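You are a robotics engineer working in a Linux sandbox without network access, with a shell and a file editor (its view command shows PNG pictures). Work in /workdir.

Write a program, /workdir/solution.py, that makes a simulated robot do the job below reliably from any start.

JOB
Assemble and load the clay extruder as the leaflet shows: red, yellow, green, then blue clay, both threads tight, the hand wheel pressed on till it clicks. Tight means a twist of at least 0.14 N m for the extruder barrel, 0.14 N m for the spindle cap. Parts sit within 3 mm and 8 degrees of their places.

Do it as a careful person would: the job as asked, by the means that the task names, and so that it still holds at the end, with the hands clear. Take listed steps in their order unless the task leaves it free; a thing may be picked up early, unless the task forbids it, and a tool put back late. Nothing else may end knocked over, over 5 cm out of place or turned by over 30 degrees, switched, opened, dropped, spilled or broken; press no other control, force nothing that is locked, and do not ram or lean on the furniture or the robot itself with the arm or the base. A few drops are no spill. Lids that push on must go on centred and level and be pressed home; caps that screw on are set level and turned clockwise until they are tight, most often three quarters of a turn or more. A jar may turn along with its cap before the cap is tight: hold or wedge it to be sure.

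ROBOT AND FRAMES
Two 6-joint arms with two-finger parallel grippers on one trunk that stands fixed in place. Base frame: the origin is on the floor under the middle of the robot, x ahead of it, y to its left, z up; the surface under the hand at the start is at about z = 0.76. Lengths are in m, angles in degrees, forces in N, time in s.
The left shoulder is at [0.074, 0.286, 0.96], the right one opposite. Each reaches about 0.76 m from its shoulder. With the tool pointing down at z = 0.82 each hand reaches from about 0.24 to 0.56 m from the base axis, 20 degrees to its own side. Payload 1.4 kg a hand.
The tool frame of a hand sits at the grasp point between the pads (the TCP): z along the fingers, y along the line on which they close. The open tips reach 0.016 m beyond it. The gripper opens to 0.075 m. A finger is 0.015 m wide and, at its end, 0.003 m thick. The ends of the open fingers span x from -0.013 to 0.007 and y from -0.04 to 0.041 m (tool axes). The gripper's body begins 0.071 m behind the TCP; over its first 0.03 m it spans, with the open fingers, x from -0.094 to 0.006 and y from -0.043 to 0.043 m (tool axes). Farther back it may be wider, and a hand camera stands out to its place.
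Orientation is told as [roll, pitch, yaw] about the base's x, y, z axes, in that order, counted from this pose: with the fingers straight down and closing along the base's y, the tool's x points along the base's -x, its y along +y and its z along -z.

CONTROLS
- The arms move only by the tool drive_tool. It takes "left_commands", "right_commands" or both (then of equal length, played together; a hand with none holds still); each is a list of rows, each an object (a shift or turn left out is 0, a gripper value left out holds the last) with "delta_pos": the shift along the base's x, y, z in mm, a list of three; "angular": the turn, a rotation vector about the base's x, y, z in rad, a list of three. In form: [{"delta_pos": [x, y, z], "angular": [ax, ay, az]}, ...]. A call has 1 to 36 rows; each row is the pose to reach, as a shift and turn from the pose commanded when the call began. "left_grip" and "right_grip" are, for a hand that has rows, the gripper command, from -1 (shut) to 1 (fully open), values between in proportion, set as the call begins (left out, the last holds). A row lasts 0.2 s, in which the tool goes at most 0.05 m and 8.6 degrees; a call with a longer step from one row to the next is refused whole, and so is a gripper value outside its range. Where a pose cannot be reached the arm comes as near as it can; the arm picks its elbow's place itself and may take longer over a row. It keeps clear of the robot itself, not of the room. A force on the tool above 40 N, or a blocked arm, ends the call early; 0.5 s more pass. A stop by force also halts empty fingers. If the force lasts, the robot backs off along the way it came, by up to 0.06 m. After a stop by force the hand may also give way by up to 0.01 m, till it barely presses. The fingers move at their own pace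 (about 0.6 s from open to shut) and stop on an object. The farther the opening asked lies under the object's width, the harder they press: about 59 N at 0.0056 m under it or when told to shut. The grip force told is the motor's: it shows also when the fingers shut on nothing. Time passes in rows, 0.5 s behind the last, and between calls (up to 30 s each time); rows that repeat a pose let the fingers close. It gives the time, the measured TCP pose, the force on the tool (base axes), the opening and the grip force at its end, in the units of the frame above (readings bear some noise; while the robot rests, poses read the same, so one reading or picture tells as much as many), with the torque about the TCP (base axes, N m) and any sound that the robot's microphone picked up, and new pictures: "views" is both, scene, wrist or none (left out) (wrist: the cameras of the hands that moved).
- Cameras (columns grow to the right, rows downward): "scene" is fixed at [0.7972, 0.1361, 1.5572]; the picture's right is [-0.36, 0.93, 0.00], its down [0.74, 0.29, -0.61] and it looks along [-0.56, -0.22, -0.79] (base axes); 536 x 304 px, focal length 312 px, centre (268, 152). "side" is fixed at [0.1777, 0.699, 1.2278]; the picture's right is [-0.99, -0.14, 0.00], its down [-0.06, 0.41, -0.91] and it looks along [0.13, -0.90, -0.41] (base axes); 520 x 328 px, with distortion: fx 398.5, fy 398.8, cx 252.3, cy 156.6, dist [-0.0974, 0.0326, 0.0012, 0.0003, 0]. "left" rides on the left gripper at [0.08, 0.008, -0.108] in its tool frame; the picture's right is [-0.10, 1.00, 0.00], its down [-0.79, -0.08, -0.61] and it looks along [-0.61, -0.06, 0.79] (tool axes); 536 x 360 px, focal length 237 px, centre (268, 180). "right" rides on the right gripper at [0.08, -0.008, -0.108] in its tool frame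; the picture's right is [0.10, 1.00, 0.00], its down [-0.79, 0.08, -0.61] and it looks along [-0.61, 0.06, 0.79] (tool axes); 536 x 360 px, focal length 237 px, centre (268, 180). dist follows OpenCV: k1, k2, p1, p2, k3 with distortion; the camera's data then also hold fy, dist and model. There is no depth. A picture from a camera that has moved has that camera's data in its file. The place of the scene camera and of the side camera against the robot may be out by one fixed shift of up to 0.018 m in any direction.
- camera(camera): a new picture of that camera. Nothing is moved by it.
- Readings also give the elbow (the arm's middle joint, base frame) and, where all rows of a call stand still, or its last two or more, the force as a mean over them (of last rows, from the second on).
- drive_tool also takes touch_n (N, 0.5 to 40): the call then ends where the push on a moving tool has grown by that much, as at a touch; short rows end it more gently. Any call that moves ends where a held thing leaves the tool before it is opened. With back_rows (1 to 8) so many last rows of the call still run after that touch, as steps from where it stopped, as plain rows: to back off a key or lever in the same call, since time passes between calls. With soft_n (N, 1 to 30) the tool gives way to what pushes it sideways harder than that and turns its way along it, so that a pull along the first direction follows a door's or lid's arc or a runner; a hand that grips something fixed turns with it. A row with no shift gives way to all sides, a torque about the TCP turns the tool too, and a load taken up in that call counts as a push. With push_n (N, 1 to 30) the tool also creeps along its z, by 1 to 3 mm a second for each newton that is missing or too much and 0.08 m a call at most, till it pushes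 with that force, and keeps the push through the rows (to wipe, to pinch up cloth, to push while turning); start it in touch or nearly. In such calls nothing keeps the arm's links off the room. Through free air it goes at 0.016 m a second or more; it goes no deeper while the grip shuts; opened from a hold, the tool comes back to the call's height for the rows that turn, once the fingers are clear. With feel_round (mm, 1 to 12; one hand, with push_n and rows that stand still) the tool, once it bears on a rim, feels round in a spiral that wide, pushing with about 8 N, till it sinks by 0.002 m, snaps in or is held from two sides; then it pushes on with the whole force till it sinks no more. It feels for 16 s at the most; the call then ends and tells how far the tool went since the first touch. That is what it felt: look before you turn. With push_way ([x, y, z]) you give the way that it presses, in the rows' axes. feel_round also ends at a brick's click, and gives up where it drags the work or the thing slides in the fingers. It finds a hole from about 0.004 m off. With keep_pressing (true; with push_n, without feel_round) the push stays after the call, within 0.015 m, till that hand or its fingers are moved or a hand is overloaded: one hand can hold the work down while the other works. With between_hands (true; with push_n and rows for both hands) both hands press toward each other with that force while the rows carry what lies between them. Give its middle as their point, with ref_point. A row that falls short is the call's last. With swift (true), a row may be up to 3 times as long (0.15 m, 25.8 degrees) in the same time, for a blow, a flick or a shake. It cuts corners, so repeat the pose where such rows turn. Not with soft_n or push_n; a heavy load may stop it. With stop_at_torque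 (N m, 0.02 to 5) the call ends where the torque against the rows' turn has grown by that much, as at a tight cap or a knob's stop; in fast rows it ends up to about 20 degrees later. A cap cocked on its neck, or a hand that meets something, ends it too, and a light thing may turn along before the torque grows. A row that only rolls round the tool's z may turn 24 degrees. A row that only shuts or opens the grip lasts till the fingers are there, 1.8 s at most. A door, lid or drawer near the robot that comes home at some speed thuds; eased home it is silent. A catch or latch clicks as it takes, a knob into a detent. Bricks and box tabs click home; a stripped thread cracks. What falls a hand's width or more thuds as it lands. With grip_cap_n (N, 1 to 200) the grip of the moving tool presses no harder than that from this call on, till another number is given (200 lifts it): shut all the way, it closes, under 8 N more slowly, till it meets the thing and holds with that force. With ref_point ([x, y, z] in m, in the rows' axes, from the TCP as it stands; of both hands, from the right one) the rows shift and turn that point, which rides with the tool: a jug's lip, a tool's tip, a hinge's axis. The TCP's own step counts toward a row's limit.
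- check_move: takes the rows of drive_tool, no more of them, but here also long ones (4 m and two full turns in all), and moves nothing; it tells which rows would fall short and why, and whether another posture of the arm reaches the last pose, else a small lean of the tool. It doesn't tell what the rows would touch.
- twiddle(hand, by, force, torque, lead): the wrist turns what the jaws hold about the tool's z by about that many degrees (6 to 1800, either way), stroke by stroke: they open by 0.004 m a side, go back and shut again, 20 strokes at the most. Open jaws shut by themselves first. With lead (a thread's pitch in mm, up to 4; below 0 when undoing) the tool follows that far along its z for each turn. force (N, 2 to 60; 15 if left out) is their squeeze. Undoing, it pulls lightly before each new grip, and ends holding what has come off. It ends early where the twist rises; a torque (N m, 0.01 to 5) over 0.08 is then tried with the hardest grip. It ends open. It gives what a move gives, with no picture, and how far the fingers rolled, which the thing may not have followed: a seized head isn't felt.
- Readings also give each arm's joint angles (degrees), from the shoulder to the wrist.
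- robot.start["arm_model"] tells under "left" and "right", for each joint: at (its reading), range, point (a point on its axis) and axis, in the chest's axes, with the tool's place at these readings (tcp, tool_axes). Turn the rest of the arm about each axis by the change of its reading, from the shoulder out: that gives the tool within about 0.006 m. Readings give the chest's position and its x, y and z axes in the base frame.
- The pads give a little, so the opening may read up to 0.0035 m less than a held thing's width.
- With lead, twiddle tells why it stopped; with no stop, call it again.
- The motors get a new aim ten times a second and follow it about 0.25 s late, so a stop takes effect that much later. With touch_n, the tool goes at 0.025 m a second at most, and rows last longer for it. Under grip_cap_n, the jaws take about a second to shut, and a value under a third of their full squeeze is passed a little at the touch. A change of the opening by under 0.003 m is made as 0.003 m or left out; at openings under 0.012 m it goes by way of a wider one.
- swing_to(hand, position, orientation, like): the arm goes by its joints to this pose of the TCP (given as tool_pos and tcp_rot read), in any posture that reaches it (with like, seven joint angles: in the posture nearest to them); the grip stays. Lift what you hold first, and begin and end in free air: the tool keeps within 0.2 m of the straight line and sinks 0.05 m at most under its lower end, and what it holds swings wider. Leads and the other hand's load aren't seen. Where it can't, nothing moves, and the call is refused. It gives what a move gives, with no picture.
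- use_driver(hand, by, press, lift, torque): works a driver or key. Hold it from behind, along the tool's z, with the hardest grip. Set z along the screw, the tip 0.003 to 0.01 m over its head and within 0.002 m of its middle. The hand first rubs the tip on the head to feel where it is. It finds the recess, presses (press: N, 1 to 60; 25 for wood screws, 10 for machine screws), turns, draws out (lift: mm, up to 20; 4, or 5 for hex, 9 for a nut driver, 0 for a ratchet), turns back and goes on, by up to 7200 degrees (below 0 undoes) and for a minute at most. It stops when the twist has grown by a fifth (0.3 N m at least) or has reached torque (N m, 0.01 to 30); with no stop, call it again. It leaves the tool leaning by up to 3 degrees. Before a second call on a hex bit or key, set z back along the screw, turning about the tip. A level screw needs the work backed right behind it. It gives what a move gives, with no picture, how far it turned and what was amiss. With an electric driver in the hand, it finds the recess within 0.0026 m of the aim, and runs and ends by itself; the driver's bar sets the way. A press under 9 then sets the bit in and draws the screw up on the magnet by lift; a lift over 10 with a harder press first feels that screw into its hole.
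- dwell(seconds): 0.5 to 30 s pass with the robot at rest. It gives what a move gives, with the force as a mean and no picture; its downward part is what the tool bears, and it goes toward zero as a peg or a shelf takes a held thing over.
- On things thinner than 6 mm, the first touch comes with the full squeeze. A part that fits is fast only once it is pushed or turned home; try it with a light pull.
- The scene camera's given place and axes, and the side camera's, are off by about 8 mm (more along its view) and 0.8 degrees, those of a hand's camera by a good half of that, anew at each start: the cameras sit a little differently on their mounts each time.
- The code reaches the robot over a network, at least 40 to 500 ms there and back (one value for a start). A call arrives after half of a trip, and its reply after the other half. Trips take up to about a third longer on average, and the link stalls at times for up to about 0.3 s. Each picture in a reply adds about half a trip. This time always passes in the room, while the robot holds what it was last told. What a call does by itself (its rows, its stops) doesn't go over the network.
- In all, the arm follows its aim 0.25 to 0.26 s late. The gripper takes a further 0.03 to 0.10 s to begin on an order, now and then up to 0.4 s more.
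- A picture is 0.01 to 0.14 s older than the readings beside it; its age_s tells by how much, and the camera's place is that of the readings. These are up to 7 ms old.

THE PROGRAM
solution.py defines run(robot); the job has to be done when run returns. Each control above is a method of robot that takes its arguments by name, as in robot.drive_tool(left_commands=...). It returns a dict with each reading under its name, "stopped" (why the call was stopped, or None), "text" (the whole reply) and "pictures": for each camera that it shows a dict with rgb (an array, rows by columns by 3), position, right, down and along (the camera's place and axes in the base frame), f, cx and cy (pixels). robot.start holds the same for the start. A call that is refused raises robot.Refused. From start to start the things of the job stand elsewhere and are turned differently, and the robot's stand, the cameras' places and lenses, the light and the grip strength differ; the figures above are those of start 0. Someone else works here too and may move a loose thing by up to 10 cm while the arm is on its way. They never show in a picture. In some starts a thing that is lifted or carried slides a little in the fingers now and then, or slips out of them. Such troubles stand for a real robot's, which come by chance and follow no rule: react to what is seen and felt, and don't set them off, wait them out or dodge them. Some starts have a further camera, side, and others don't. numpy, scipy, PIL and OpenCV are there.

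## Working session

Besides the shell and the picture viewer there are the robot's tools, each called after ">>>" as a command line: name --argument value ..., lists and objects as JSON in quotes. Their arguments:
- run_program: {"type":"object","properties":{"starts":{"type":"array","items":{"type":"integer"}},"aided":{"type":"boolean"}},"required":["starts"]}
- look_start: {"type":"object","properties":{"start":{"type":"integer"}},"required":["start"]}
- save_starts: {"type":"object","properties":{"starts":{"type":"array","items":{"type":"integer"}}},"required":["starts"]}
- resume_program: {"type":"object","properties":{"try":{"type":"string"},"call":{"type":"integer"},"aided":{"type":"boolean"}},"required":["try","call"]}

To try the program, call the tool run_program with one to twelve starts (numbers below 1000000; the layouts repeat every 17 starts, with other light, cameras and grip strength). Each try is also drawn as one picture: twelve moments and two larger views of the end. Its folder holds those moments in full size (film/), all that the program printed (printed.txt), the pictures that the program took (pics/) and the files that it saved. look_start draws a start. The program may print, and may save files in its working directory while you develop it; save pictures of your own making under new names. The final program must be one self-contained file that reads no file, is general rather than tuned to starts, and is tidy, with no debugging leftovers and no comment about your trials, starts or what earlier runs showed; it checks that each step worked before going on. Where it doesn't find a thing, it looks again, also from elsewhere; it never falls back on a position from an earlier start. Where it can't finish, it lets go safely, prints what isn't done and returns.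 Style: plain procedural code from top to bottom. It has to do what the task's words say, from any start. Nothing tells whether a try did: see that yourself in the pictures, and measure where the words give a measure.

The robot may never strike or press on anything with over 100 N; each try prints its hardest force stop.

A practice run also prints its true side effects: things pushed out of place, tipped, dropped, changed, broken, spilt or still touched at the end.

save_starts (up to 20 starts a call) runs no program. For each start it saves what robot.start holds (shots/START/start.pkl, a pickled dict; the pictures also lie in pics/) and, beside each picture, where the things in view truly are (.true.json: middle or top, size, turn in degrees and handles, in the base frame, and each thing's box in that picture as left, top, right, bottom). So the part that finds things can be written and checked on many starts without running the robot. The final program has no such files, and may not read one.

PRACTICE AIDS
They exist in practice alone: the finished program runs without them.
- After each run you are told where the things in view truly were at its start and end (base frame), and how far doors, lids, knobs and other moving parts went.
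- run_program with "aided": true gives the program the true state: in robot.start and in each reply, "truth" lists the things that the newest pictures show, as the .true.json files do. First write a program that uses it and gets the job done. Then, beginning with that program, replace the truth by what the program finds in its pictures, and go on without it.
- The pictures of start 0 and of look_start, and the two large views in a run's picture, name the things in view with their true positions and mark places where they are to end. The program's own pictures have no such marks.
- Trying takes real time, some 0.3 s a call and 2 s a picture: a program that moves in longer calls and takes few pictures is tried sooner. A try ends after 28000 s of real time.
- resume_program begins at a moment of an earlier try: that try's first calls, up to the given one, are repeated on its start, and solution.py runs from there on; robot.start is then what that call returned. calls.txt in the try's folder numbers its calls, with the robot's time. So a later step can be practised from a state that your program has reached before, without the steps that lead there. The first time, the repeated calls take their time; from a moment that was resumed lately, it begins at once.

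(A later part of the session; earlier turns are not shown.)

```bash
cd /workdir && ls && wc -l src/*.py exp/*.py && cat src/a_base.py
```

```text
__pycache__
ba.py
build.py
dev.py
exp
kin0.py
lib0.py
looks.py
mont.py
old
pics
raw.py
runs
sfm.py
shots
solution.py
src
start0
t1.py
t10.py
t11.py
t12.py
t13.py
t13b.py
t14.py
t15.py
t16.py
t17.py
t18.py
t19.py
t2.py
t20.py
t21.py
t22.py
t23.py
t24.py
t25.py
t3.py
t4.py
t5.py
t6.py
t7.py
t8.py
t9.py
t_truth.py
v
vis0.py
z.py
  216 src/a_base.py
  227 src/b_shapes.py
  232 src/c_move.py
  196 src/d_see.py
   83 src/e_look.py
  288 src/f_hold.py
   38 src/g_fit.py
   75 exp/common.py
   36 exp/e1.py
   29 exp/e10.py
   24 exp/e11.py
   26 exp/e2.py
   10 exp/e3.py
   15 exp/e4.py
   14 exp/e5.py
   19 exp/e6.py
   21 exp/e7.py
   19 exp/e8.py
   21 exp/e9.py
 1589 total
"""Assemble and load the clay extruder with two soft arms and their hand cameras."""
from types import SimpleNamespace as Bag

import cv2
import numpy as np
from scipy.linalg import block_diag
from scipy.spatial import ConvexHull
from scipy.spatial.transform import Rotation

# ---------------------------------------------------------------- geometry

EX, EY, EZ = np.eye(3)
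DEG = np.pi / 180
MM = 0.001


class Trouble(Exception):
    """A step did not work out."""


def norm(v):
    return np.linalg.norm(v, axis=-1)


def unit(v):
    return v / (np.linalg.norm(v, axis=-1, keepdims=True) + 1e-12)


def level(v):
    return v * np.array([1, 1, 0])


def heading(angle):
    return np.array([np.cos(angle), np.sin(angle), 0])


def bearing(v):
    return np.arctan2(v[..., 1], v[..., 0])


def wrapped(angle):
    return (angle + np.pi) % (2 * np.pi) - np.pi


def angle_between(a, b):
    return np.arccos(np.clip((unit(a) * unit(b)).sum(-1), -1, 1))


def turn(vector):
    return Rotation.from_rotvec(vector).as_matrix()


def turn_vector(matrix):
    return Rotation.from_matrix(matrix).as_rotvec()


def least_turn(a, b):
    """The smallest rotation vector that takes direction a to direction b."""
    across = np.cross(a, b)
    return (unit(across) if norm(across) > 1e-9 else EX) * angle_between(a, b)


def pose(position=(0, 0, 0), rotation=np.eye(3)):
    matrix = np.tile(np.eye(4), np.broadcast_shapes(np.shape(position)[:-1], rotation.shape[:-2]) + (1, 1))
    matrix[..., :3, :3], matrix[..., :3, 3] = rotation, position
    return matrix


def along_axis(position, axis):
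    return pose(position, turn(least_turn(EZ, axis)))


def inverse(matrix):
    return pose(-matrix[:3, :3].T @ matrix[:3, 3], matrix[:3, :3].T)


def apply(matrix, points):
    return np.asarray(points) @ matrix[:3, :3].T + matrix[:3, 3]


def shifted(matrix, shift):
    return pose(matrix[..., :3, 3] + shift, matrix[..., :3, :3])


def twisted(matrix, twist):
    """The pose shifted by twist[:3] and turned about its own origin by twist[3:]."""
    return pose(matrix[:3, 3] + twist[..., :3], turn(twist[..., 3:]) @ matrix[:3, :3])


def twist_between(a, b):
    return np.r_[b[:3, 3] - a[:3, 3], turn_vector(b[:3, :3] @ a[:3, :3].T)]


def swung(matrix, pivot, vector):
    """The pose turned about a point."""
    rotation = turn(vector)
    return pose(pivot - rotation @ pivot, rotation) @ matrix


def carried_twist(axes, lever):
    """How a twist, told in these axes, shifts and turns the point at the end of the lever."""
    return np.block([[axes, np.cross(axes.T, lever).T], [np.zeros((3, 3)), axes]])


def hull(points):
    """A convex solid as the planes round it."""
    return np.unique(ConvexHull(points).equations.round(6), axis=0)


def box(x, y, z):
    return hull([(a * MM, b * MM, c * MM) for a in x for b in y for c in z])


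def drum(radius, bottom, top):
    return hull([(heading(a) * radius + EZ * z) * MM for a in np.arange(16) * np.pi / 8 for z in (bottom, top)])


def distance_to(solids, points):
    return np.min([(points @ planes[:, :3].T + planes[:, 3]).max(-1) for planes in solids], 0)


def behind(solids, eye, points, margin):
    """Which points the solids, grown by the margin, hide from the eye."""
    hidden = np.zeros(len(points), bool)
    for planes in solids:
        slope = (points - eye) @ planes[:, :3].T + 1e-12
        crossing = (margin - planes[:, 3] - planes[:, :3] @ eye) / slope
        hidden |= np.where(slope < 0, crossing, 0).max(1) < np.where(slope > 0, crossing, 1).clip(max=1).min(1)
    return hidden


# ---------------------------------------------------------------- arms

HANDS = ("left", "right")
SIDE = {"left": 1, "right": -1}
DOWN = np.diag([-1.0, 1.0, -1.0])
LINKS = np.array([[0, 0, 0], [0.02, 0, 0], [0, 0, 0.264], [0.245, 0, 0.06], [0, 0, -0.074], [0, 0, 0]])
TOOL = pose((-0.044, 0, -0.1663), DOWN)
LINK_POSES = [pose(link) for link in LINKS] + [TOOL]
JOINT_AXES = (2, 1, 1, 1, 0, 2)
Q_LOW = np.array([-110, -80, -54, -176, -86, -116]) * DEG
Q_HIGH = np.array([110, 110, 83, -3, 86, 116]) * DEG
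Q_SPARE = np.array([3, 3, 10, 3, 3, 3]) * DEG


def tool_rotation(yaw, lean):
    """Fingers that close level and lean from straight down toward the heading yaw."""
    return turn(np.multiply.outer(yaw, EZ)) @ turn(np.multiply.outer(lean, -EY)) @ DOWN


def read_pose(reading, hand):
    rotation = Rotation.from_euler("xyz", reading[hand + "_tcp_rot"], degrees=True).as_matrix()
    return pose(reading[hand + "_tool_pos"], rotation @ DOWN)


def camera_pose(picture):
    u, _, v = np.linalg.svd(np.array([picture["right"], picture["down"], picture["along"]]).T)
    return pose(picture["position"], u @ v)


def frames(arm, q, true=True):
    """Poses of the six joints and the tool, truly or as read, for one set of joint angles or many."""
    q = np.asarray(q) + (arm.flaws[-6:] if true else 0)
    chain, matrix = [], pose(arm.base)
    for j, link in enumerate(arm.links if true else LINK_POSES):
        matrix = matrix @ link
        if j < 6:
            a, b = (JOINT_AXES[j] + 1) % 3, (JOINT_AXES[j] + 2) % 3
            joint = np.tile(np.eye(4), q.shape[:-1] + (1, 1))
            joint[..., a, a] = joint[..., b, b] = np.cos(q[..., j])
            joint[..., b, a] = np.sin(q[..., j])
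            joint[..., a, b] = -joint[..., b, a]
            matrix = matrix @ joint
        chain.append(matrix)
    return chain


def tool_pose(arm, q=None):
    return frames(arm, arm.q if q is None else q)[6]


def jacobian(arm, point, q=None):
    """Shift of a point on the hand, and the hand's turn, for each joint's turn."""
    return np.array([np.r_[np.cross(frame[:3, axis], point - frame[:3, 3]), frame[:3, axis]]
                     for frame, axis in zip(frames(arm, arm.q if q is None else q), JOINT_AXES)]).T


def ideal_joints(arm, target):
    """Joint angles of the flawless arm for tool poses; beyond its reach the elbow is straight."""
    wrist = target @ inverse(TOOL)
    m, w = wrist[..., :3, :3], wrist[..., :3, 3] - arm.base
    swing = bearing(w)
    c, s = np.cos(swing)[..., None], np.sin(swing)[..., None]
    ahead, aside = c * m[..., 0, :] + s * m[..., 1, :], c * m[..., 1, :] - s * m[..., 0, :]
    pitch = np.arctan2(ahead[..., 2], m[..., 2, 2])
    x = norm(w[..., :2]) - LINKS[1, 0] - LINKS[4, 2] * np.sin(pitch)
    z = w[..., 2] - LINKS[4, 2] * np.cos(pitch)
    upper, fore = LINKS[2, 2], norm(LINKS[3])
    bend = np.arccos(np.clip((x * x + z * z - upper ** 2 - fore ** 2) / (2 * upper * fore), -1, 1))
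    shoulder = np.arctan2(x, z) - np.arctan2(fore * np.sin(bend), upper + fore * np.cos(bend))
    elbow = bend - np.arctan2(LINKS[3, 0], LINKS[3, 2])
    return np.stack([swing, shoulder, elbow, pitch - shoulder - elbow,
                     -np.arcsin(np.clip(aside[..., 2], -1, 1)), np.arctan2(aside[..., 0], aside[..., 1])], -1)


def slack(q):
    """How far the joints are from their nearest limit."""
    return np.minimum(q - Q_LOW, Q_HIGH - q).min(-1)


def joints_for(arm, target):
    """Joint readings that bring the true tool to each target, and their slack (below 0: out of reach)."""
    q = ideal_joints(arm, target)
    for _ in range(5):
        q = ideal_joints(arm, target @ np.linalg.inv(tool_pose(arm, q)) @ frames(arm, q, False)[6])
    return q, np.where(norm((tool_pose(arm, q) - target)[..., :3, 3]) < MM, slack(q), -1)
```

```bash
cd /workdir && cat src/b_shapes.py
```

```text
# ---------------------------------------------------------------- shapes

BOARD_TOP, TABLE_TOP = 0.769, 0.760
BOARD_HALF, MAT_HALF = (0.150, 0.300), (0.1456, 0.296)
STAND_ON_BOARD = np.array([0.05, 0, 0])
BRIDGE_TOP, BOSS_TOP = 0.046, 0.060


def turned_shape(outlines, drums):
    """A round part, in mm about its middle: outlines of (radius, height, 1 for a mark) and opaque drums."""
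    outlines = [np.array([(point + (0,))[:3] for point in outline]) * [MM, MM, 1] for outline in outlines]
    corners = np.vstack(outlines)
    heights = np.linspace(corners[:, 1].min(), corners[:, 1].max(), 2 + int(np.ptp(corners[:, 1]) / 0.012))
    heights = (heights[1:] + heights[:-1]) / 2
    radii = [max([r for r, bottom, top in drums if bottom - 5 < z / MM < top + 5], default=14) for z in heights]
    return Bag(outlines=outlines, solids=[drum(*d) for d in drums], half=corners[:, 1].max(), radius=corners[:, 0].max(),
               balls=np.c_[heights[:, None] * EZ, np.array(radii) * MM])


def plug_shape(radius, half, bevel, marks=()):
    outline = [(0, -half), (radius - bevel, -half), (radius, bevel - half), (radius, half - bevel),
               (radius - bevel, half), (0, half)]
    return turned_shape([outline] + list(marks), [(radius, bevel - half, half - bevel), (radius - bevel, -half, half)])


PELLET = plug_shape(9.3, 8.9, 1.2)
DIE = plug_shape(10.6, 5.5, 1.0, [[(4, 5.5), (3.5, 5.5, 1), (3, 5.5)], [(3, -5.5), (3.5, -5.5, 1), (4, -5.5)]])
PISTON = plug_shape(9.6, 7, 1.2, [[(9.8, -2), (9.8, -1.4, 1), (9.8, 1.4, 1), (9.8, 2)]])
BARREL = turned_shape([[(19, -54), (21.4, -54, 1), (22, -53.4), (22, -39.9, 1), (19, -39.9)],
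                       [(13, 33.9), (14.3, 33.9, 1), (14.3, 41, 1), (13, 41)],
                       [(14, -30), (14, 33)], [(13.3, 50), (13.3, 53.6), (11, 53.6)]], [(22, -54, -39.9), (14.3, 33.9, 41)])
CAP = turned_shape([[(14.5, -30), (14.5, -36, 1), (18.5, -36), (19.8, -34.5), (19.8, -19.5), (18.5, -18), (4.8, -18),
                     (4.8, 26), (4, 26), (4, 36), (0, 36)]], [(19.8, -36, -18), (4.8, -18, 36)])
WHEEL = turned_shape([[(0, -13), (12, -13), (12.5, -12.5), (12.5, 0), (20, 0), (21.5, 1.8), (21.5, 10.5), (19.8, 12.2), (0, 12.2)]],
                     [(12.5, -13, 0), (21.5, 1.8, 10.5), (19.8, 0, 12.2)])
STAND = Bag(solids=[box((-50, 50), (-60, 60), (0, 11.5)), box((-24.5, 24.5), (-45.6, 45.6), (0, 46)), drum(15, 46, 60)])
MAT = Bag(solids=[])

FINGER_EDGES = np.array([[(6.2, 2.8, 13.9), (6.2, 7.4, -12.1)], [(6.5, 8.3, -15.1), (6.4, 22.0, -47.5)],
                         [(-5.2, -0.3, 14.5), (-44.5, 1.8, -29.2)], [(5.6, 1.0, 15.0), (5.7, 2.0, 15.1)]]) * MM
FINGER_PIECES = np.array([[(x, y, z) for xs, ys, z in cuts for x in xs for y in ys] for cuts in (
    [((6, -4.5), (0, 2.5), 15.3), ((6.3, -30), (0.5, 7.6), -13)],
    [((6.3, -30), (0.5, 7.6), -13), ((6.5, -80), (3.5, 30), -66)])]) * MM
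FINGER = [hull(piece) for piece in FINGER_PIECES]
PALM = [box((-94, 7), (-46, 46), (-110, -62)), box((-80, -8), (-36, 36), (-200, -110)),
        box((66, 98), (-24, 24), (-132, -116))]
FINGER_BALLS = np.array([[2.5, 1.5, 13, 3], [-2, 1.5, 12.5, 3.5], [1, 2, 4, 5], [-9, 2, 3, 5], [-1, 3, -10, 7],
                         [-19, 3, -11, 7], [-4, 6, -28, 10], [-31, 5, -29, 10], [-8, 13, -50, 14], [-48, 12, -52, 15],
                         [-8, 14, -68, 15], [-72, 12, -70, 16]]) * MM
PALM_BALLS = np.array([[x, y, -90, 24] for x in (-16, -44, -72) for y in (-24, 24)]
                      + [[x, y, -77, 10] for x in (0, -88) for y in (-37, 0, 37)]
                      + [[-44, 0, -125, 38], [-44, 0, -170, 46], [83, 0, -112, 20], [52, 0, -125, 10],
                         [22, 0, -130, 12]]) * MM


def line_edge(a, b, count):
    """Rows of (point, direction) along a straight edge."""
    a, b = np.array(a, float), np.array(b, float)
    return np.c_[np.linspace(a, b, count + 2)[1:-1], np.tile(unit(b - a), (count, 1))]


def square_edge(x, y, z, count):
    corners = [(-x, -y, z), (-x, y, z), (x, y, z), (x, -y, z), (-x, -y, z)]
    return np.vstack([line_edge(a, b, count) for a, b in zip(corners, corners[1:])])


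def ring_edge(radius, z):
    angles = np.linspace(0, 2 * np.pi, 8 + int(radius * 2600), endpoint=False)
    c, s = np.cos(angles), np.sin(angles)
    return np.c_[radius * c, radius * s, z + 0 * c, -s, c, 0 * c]


def facing(eye, edges):
    """Which edges of a level outline round the z axis lie on the eye's side."""
    outward = np.cross(edges[:, 3:], EZ)
    return (outward * edges[:, :3]).sum(1) * (outward * (eye - edges[:, :3])).sum(1) > 0


def stand_edges(eye):
    foot, plate = square_edge(0.0492, 0.0592, 0.0006, 24), square_edge(0.0493, 0.0594, 0.0109, 24)
    rim = ring_edge(0.0147, 0.0595)
    return np.vstack([foot[facing(eye, foot)], plate[~facing(eye, plate)], square_edge(0.0241, 0.045, 0.0457, 20),
                      rim[~facing(eye, rim)], ring_edge(0.0113, 0.0595)])


def turned_edges(outline, eye):
    """The silhouette of an outline turned about the z axis, and the marks on it that face the eye."""
    points, edges = outline[:, :2], [np.zeros((0, 6))]
    normals = np.diff(points, axis=0)[:, ::-1] * [1, -1]
    for (radius, z), mark, before, after in zip(points[1:], outline[1:, 2], normals, normals[1:]):
        ring = ring_edge(radius, z)
        sight = np.c_[ring[:, :2] @ eye[:2] / radius - radius, eye[2] - ring[:, 2]]
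        if mark:
            edges.append(ring[(sight @ before > 0) | (sight @ after > 0)])
        elif before[0] * after[1] > before[1] * after[0]:
            edges.append(ring[(sight @ before > 0) != (sight @ after > 0)])
    for (radius, bottom), (other, top) in zip(points, points[1:]):
        if abs(radius - other) < 1e-4 and top - bottom > 3.5 * MM and norm(eye[:2]) > radius:
            for side in (-1, 1):
                foot = radius * heading(bearing(eye) + side * np.arccos(radius / norm(eye[:2])))
                edges.append(line_edge(foot + EZ * bottom, foot + EZ * top, int(((top - bottom) / MM) ** 0.75)))
    return np.vstack(edges)


def finger_edges(opening):
    edges = np.vstack([line_edge(a + EY * opening / 2, b + EY * opening / 2, count)
                       for (a, b), count in zip(FINGER_EDGES, (14, 16, 18, 3))])
    return np.vstack([edges, edges * [1, -1, 1, 1, -1, 1]])


def hand_solids(opening):
    finger = [planes - np.outer(planes[:, 1] * opening / 2, [0, 0, 0, 1]) for planes in FINGER]
    return finger + [planes * [1, -1, 1, 1] for planes in finger] + PALM


def placed(matrix, edges):
    return np.c_[apply(matrix, edges[:, :3]), edges[:, 3:] @ matrix[:3, :3].T]


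# ---------------------------------------------------------------- what is known, and how well

JOINT_PLAY = np.array([0.2, 0.2, 0.2, 0.25, 0.2, 0.2]) * DEG


def new_slots(job, spreads):
    """Room in the one covariance that ties together the arms' flaws and the places of all things."""
    job.cov = block_diag(job.cov, np.diag(np.square(spreads)))
    return slice(len(job.cov) - len(spreads), len(job.cov))


def new_thing(job, name, shape, matrix, parent=None, spreads=np.zeros(6)):
    thing = Bag(name=name, shape=shape, pose=matrix, parent=parent, slots=new_slots(job, spreads), state="lost")
    job.things.append(thing)
    return thing


def new_arm(job, start, hand):
    """An arm's flaws are a small twist in each joint and in the tool, and each joint's passing play."""
    points = np.array(start["arm_model"][hand]["point"]) + start["chest position"]
    spreads = np.tile([1.5 * MM] * 3 + [0.5 * DEG] * 3, (8, 1))
    spreads[0] = [10 * MM] * 3 + [1.2 * DEG] * 3
    spreads[range(6), 3 + np.array(JOINT_AXES)] = np.array([1.5, 1.5, 2, 3, 3, 3]) * DEG
    spreads[7] = JOINT_PLAY
    arm = Bag(name=hand, shape=None, base=np.r_[points[0, :2], points[1, 2]], flaws=np.zeros(48), links=LINK_POSES,
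              slots=new_slots(job, spreads.ravel()), held=None, opening=start[hand + "_gripper_width"],
              mount=inverse(read_pose(start, hand)) @ camera_pose(start["pictures"][hand]),
              drag=FRICTION.copy(), sag=np.zeros(6), kick=1.25 * FRICTION)
    arm.camera = new_thing(job, hand + " camera", None, arm.mount, arm, [4 * MM] * 3 + [0.4 * DEG] * 3)
    arm.q = arm.aim = ideal_joints(arm, read_pose(start, hand))
    return arm


def is_arm(thing):
    return thing.name in HANDS


def world_pose(thing):
    if thing is None:
        return np.eye(4)
    return tool_pose(thing) if is_arm(thing) else world_pose(thing.parent) @ thing.pose


def place_of(thing):
    return world_pose(thing)[:3, 3]


def axis_of(thing):
    return world_pose(thing)[:3, 2]


def sensitivity(job, thing, point):
    """How a point on the thing shifts and turns with each of the unknowns."""
    rows = np.zeros((6, len(job.cov)))
    if thing is not None and is_arm(thing):
        chain = frames(thing, thing.q)
        before = [a[:3, :3] @ link[:3, :3] for a, link in zip([np.eye(4)] + chain, thing.links)]
        rows[:, thing.slots] = np.hstack([carried_twist(axes, point - frame[:3, 3]) for axes, frame in zip(before, chain)]
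                                         + [jacobian(thing, point)])
    elif thing is not None:
        rows = sensitivity(job, thing.parent, point)
        rows[:, thing.slots] = carried_twist(world_pose(thing.parent)[:3, :3], point - place_of(thing))
    return rows


def correct(job, change):
    for thing in job.things:
        thing.pose = twisted(thing.pose, change[thing.slots])
    for arm in job.arms:
        arm.flaws = arm.flaws + change[arm.slots]
        arm.links = [link @ twisted(np.eye(4), twist) for link, twist in zip(LINK_POSES, arm.flaws.reshape(8, 6))]


def doubt(job, thing, shift, tilt=0.0, axes=np.eye(3)):
    """Allow that the thing has shifted and turned by about so much along these axes of the room."""
    axes = world_pose(thing.parent)[:3, :3].T @ axes
    root = block_diag(axes * shift, axes * tilt)
    job.cov[thing.slots, thing.slots] += root @ root.T


def put(job, thing, state, parent, matrix, shift, tilt, axes=np.eye(3)):
    """Start afresh from this pose of the thing in the room."""
    thing.state, thing.parent, thing.pose = state, parent, inverse(world_pose(parent)) @ matrix
    job.cov[thing.slots] = job.cov[:, thing.slots] = 0
    doubt(job, thing, shift, tilt, axes)


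def note_joints(job, arm, q, least=0.0):
    """Take over new joint readings; the farther the arm has moved, the less is known of its play."""
    keep = np.exp(-(norm(q - arm.q) + least) / (15 * DEG))
    play = slice(arm.slots.stop - 6, arm.slots.stop)
    arm.q, arm.flaws = q, np.r_[arm.flaws[:-6], keep * arm.flaws[-6:]]
    job.cov[play] *= keep
    job.cov[:, play] *= keep
    job.cov[play, play] += np.diag(JOINT_PLAY ** 2) * (1 - keep ** 2)


def other_arm(job, arm):
    return job.arms[1 if arm is job.arms[0] else 0]


def among(thing, others):
    return any(thing is other for other in others)


def present(job, skip=()):
    """The things with a body whose places are known."""
    return [thing for thing in job.things if thing.state != "lost" and thing.shape.solids and not among(thing, skip)]
```

```bash
cd /workdir && cat src/c_move.py
```

```text
# ---------------------------------------------------------------- keeping clear

SHELF = [box((-150, 168), (-480, 480), (820, 895))]
BOARD = [box((-150, 150), (-300, 300), (-20, 0))]
BODY_BALLS = len(PALM_BALLS) + 5


def hand_balls(opening, held=None):
    """Balls (x, y, z, radius) in the tool frame that cover the palm, the fingers and what they hold."""
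    finger = FINGER_BALLS + [0, opening / 2, 0, 0]
    balls = [PALM_BALLS, finger, finger * [1, -1, 1, 1]]
    if held is not None:
        balls.append(np.c_[apply(held.pose, held.shape.balls[:, :3]), held.shape.balls[:, 3]])
    return np.vstack(balls)


def arm_balls(arm, q, balls=None):
    """Centres and radii of the balls round the forearm and the hand, for many sets of joint angles."""
    balls = hand_balls(arm.opening, arm.held) if balls is None else balls
    chain = frames(arm, np.atleast_2d(q))
    hand = balls[:, :3] @ chain[6][:, :3, :3].transpose(0, 2, 1) + chain[6][:, None, :3, 3]
    elbow, wrist = chain[2][:, None, :3, 3], chain[3][:, None, :3, 3]
    forearm = elbow + (wrist - elbow) * np.linspace(0, 1, 5)[:, None]
    return np.concatenate([forearm, hand], 1), np.r_[np.full(5, 0.05), balls[:, 3]]


def height_over_floor(job, points):
    return np.minimum(distance_to(BOARD, apply(inverse(job.board.pose), points)), points[..., 2] - TABLE_TOP)


def distance_to_thing(thing, points):
    local = apply(inverse(world_pose(thing)), points)
    gaps = norm(local) - 0.09
    close = gaps < 0.08
    gaps[close] = distance_to(thing.shape.solids, local[close])
    return gaps


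def clearance(job, arm, q, balls=None, near=(), skip=(), floor=0.0):
    """The arm's least gap to all else. Its fingers and load may touch what is near, and nothing minds what is skipped."""
    centres, radii = arm_balls(arm, q, balls)
    on_board = apply(inverse(job.board.pose), centres)
    leaflet = (0.165 - on_board[..., 0]) * 0.85 + on_board[..., 2] * 0.53 + np.maximum(abs(on_board[..., 1]) - 0.33, 0)
    gaps = np.minimum(distance_to(SHELF, centres), leaflet)
    for thing in [job.board] + present(job, (arm.held, *skip)):
        gap = height_over_floor(job, centres) - floor if thing is job.board else distance_to_thing(thing, centres)
        if among(thing, near):
            gap[:, BODY_BALLS:] = 1
        gaps = np.minimum(gaps, gap)
    other = other_arm(job, arm)
    if not among(other, skip):
        theirs, sizes = arm_balls(other, other.q)
        squares = (centres ** 2).sum(-1)[..., None] + (theirs[0] ** 2).sum(-1) - 2 * centres @ theirs[0].T
        gaps = np.minimum(gaps, (np.sqrt(np.maximum(squares, 0)) - sizes).min(-1) - 0.01)
    return (gaps - radii).min(1)


def joint_line(a, b, step=2 * DEG):
    return np.linspace(a, b, 2 + int(abs(b - a).max() / step))


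def tool_line(arm, target):
    """Joint readings along a straight move of the true tool from where it is."""
    twist = twist_between(tool_pose(arm), target)
    shares = np.linspace(0, 1, 2 + int(max(norm(twist[:3]) / 0.008, norm(twist[3:]) / (4 * DEG))))
    path, room = joints_for(arm, twisted(tool_pose(arm), shares[:, None] * twist))
    if room[-1] < -DEG or room.min() < -4 * DEG:
        raise Trouble("out of the %s arm's reach" % arm.name)
    return path


def find_way(job, arm, goal):
    """Stops of a clear way through joint space: straight if it can be, else over one or two others."""
    room = 0.025

    def gaps(q):
        return clearance(job, arm, q, floor=0.025)

    def clear(a, b):
        path = joint_line(a, b, 3 * DEG)
        places = tool_pose(arm, path)[:, :3, 3]
        need = np.min([gap + 0.25 * norm(places - end) for gap, end in ends], 0).clip(max=room)
        return np.all(gaps(path) >= need)

    def cost(*stops):
        return sum(norm((b - a) * [3, 3, 2, 1.2, 1, 0.7]) for a, b in zip(stops, stops[1:]))

    ends = [(gaps(q)[0] - 2 * MM, tool_pose(arm, q)[:3, 3]) for q in (arm.q, goal)]
    if clear(arm.q, goal):
        return [goal]
    mix, spread = job.random.random((600, 1)), job.random.uniform(3, 35, (600, 1)) * DEG
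    stops = arm.q + (goal - arm.q) * mix + job.random.normal(size=(600, 6)) * spread
    stops = stops[slack(stops) > 5 * DEG]
    firsts, lasts = [], []
    for stop in sorted(stops[gaps(stops) > room], key=lambda q: cost(arm.q, q, goal)):
        out, home = clear(arm.q, stop), clear(stop, goal)
        if out and home:
            return [stop, goal]
        firsts += [stop] * int(out)
        lasts += [stop] * int(home)
    for a, b in sorted(((a, b) for a in firsts[:20] for b in lasts[:20]), key=lambda s: cost(arm.q, *s, goal)):
        if clear(a, b):
            return [a, b, goal]
    return None


# ---------------------------------------------------------------- moving

FRICTION = np.array([0.4, 1.8, 1.2, 1.35, 1.05, 1.05]) * DEG
STIFFNESS = np.array([80, 80, 80, 10, 10, 10])
JOINT_PACE = np.array([0.3, 0.3, 0.35, 0.24, 0.24, 0.24])
FINE_JOINTS = [0, 3, 4]
OPEN = 0.075


def take_reading(job, reading):
    job.reading = reading
    for arm in job.arms:
        note_joints(job, arm, ideal_joints(arm, read_pose(reading, arm.name)))
        arm.opening = reading[arm.name + "_gripper_width"]
    return reading


def drive(job, arm, aims, opening=None, **options):
    """Send the motors through these joint aims, a row each, or more rows where a step is too long."""
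    joints = [arm.aim]
    for aim in np.clip(aims, Q_LOW - Q_SPARE, Q_HIGH + Q_SPARE):
        for count in range(1, 40):
            steps = np.linspace(joints[-1], aim, count + 1)
            tools = frames(arm, steps, False)[6]
            turns = turn_vector(tools[1:, :3, :3] @ tools[:-1, :3, :3].transpose(0, 2, 1))
            if norm(np.diff(tools[:, :3, 3], axis=0)).max() < 0.048 and norm(turns).max() < 8.3 * DEG:
                break
        joints += list(steps[1:])
    if opening is not None:
        options[arm.name + "_grip"] = float(np.clip(2 * opening / OPEN - 1, -1, 1))
    tools = frames(arm, np.array(joints), False)[6]
    for first in range(0, len(tools) - 1, 36):
        twists = [twist_between(tools[first], tool) for tool in tools[first + 1:first + 37]]
        rows = [{"delta_pos": (twist[:3] / MM).tolist(), "angular": twist[3:].tolist()} for twist in twists]
        reading = take_reading(job, job.robot.drive_tool(**{arm.name + "_commands": rows}, **options))
        arm.aim = arm.q + arm.sag if reading["stopped"] else joints[first + len(rows)]
        if reading["stopped"]:
            break
    return reading


def paced(arm, path, speed):
    """The path cut into rows of about speed (m a row) that start and end gently."""
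    tools = tool_pose(arm, path)
    turns = turn_vector(tools[1:, :3, :3] @ tools[:-1, :3, :3].transpose(0, 2, 1))
    steps = np.maximum(norm(np.diff(tools[:, :3, 3], axis=0)), 0.3 * norm(turns))
    marks = np.r_[0, np.cumsum(np.maximum(steps, (abs(np.diff(path, axis=0)) * JOINT_PACE).max(1)) + 1e-9)]
    shares = np.ones(int(np.ceil(marks[-1] / speed + 0.7)))
    shares[[0, -1]] = 0.6, 0.35
    wanted = np.r_[0, np.cumsum(shares)] / shares.sum() * marks[-1]
    return np.array([np.interp(wanted, marks, column) for column in path.T]).T


def last_directions(rows):
    """For each row, the way in which each joint has last been turning."""
    ways = [np.zeros(6)]
    for step in np.diff(rows, axis=0):
        ways.append(np.where(abs(step) > 0.03 * DEG, np.sign(step), ways[-1]))
    return np.array(ways[1:])


def follow(job, arm, path, speed, free=True, **options):
    """Follow a path, leading each joint by its friction, and rest at its end. Free moves teach friction and sag."""
    rows = paced(arm, np.vstack([arm.q, path[1:]]), speed)
    ways = last_directions(rows)
    aims = rows[1:] + arm.sag + ways * arm.drag
    reading = drive(job, arm, [*aims, aims[-1], aims[-1], rows[-1] + arm.sag], **options)
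    if free and not reading["stopped"]:
        miss = np.clip(rows[-1] - arm.q, -1.5 * DEG, 1.5 * DEG) * (abs(rows[-1] - rows[0]) > DEG)
        arm.sag = arm.sag + 0.5 * miss
        arm.drag = np.clip(arm.drag + 0.2 * ways[-1] * miss, 0.5 * FRICTION, 1.8 * FRICTION)
    return reading


def bearing_down(arm, q, point, force):
    """How far the aims must lie past these joint angles to press down at this point of the hand."""
    torques = -force * jacobian(arm, apply(tool_pose(arm, q), point), q)[2]
    return torques / STIFFNESS


def rest_joints(arm):
    return np.array([5 * SIDE[arm.name], -4, 14, -20, 0, 0]) * DEG


def travel(job, arm, goal, **options):
    """Go to these joint angles round whatever is in the way; the other arm makes room if it has to."""
    other = other_arm(job, arm)
    crowded = clearance(job, arm, goal)[0] < min(0.02, clearance(job, arm, goal, skip=[other])[0] - MM)
    stops = None if crowded else find_way(job, arm, goal)
    if stops is None and abs(other.q - rest_joints(other)).max() > 8 * DEG:
        go_by(job, other, find_way(job, other, rest_joints(other)))
        stops = find_way(job, arm, goal)
    go_by(job, arm, stops, **options)


def go_by(job, arm, stops, **options):
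    if stops is None:
        raise Trouble("no clear way for the %s arm" % arm.name)
    path = np.vstack([joint_line(a, b) for a, b in zip([arm.q] + stops, stops)])
    reading = follow(job, arm, path, 0.04 if arm.held is None else 0.035, **options)
    if reading["stopped"] or norm(place_of(arm) - tool_pose(arm, stops[-1])[:3, 3]) > 0.035:
        raise Trouble("the %s arm did not get where it was sent (%s)" % (arm.name, reading["stopped"]))


def slide(job, arm, target, speed=0.012, **options):
    """Move the true tool straight to the target."""
    return follow(job, arm, tool_line(arm, target), speed, **options)


def set_grip(job, arm, opening, force=200, rows=1):
    """Open or shut the fingers while the joints rest."""
    return drive(job, arm, [arm.q + arm.sag] * rows, opening, grip_cap_n=force)


def nudge(job, arm, point, shift, way=EZ):
    """Shift a point on the hand a little, across the given way, by a short pulse of the lightest joints."""
    motion = jacobian(arm, point)[:, FINE_JOINTS]
    across = (np.eye(3) - np.outer(way, EZ) / way[2])[:2]
    rows = np.vstack([across @ motion[:3], 0.08 * motion[2:3], np.diag([0.2, 0.015, 0.015])])
    steps = np.zeros(6)
    steps[FINE_JOINTS] = np.linalg.lstsq(rows, np.r_[across @ shift, np.zeros(4)], rcond=None)[0]
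    steps = np.clip(steps, -1.2 * DEG, 1.2 * DEG) * (abs(steps) > 0.06 * DEG)
    before, centre = arm.q, arm.q + arm.sag
    drive(job, arm, [centre + np.sign(steps) * arm.kick + 2.2 * steps, centre + steps])
    short = np.sign(steps) * (steps - (arm.q - before))
    arm.kick = np.clip(arm.kick + np.clip(1.2 * short, -0.5 * DEG, 0.5 * DEG), 0.5 * FRICTION, 3 * FRICTION)
```

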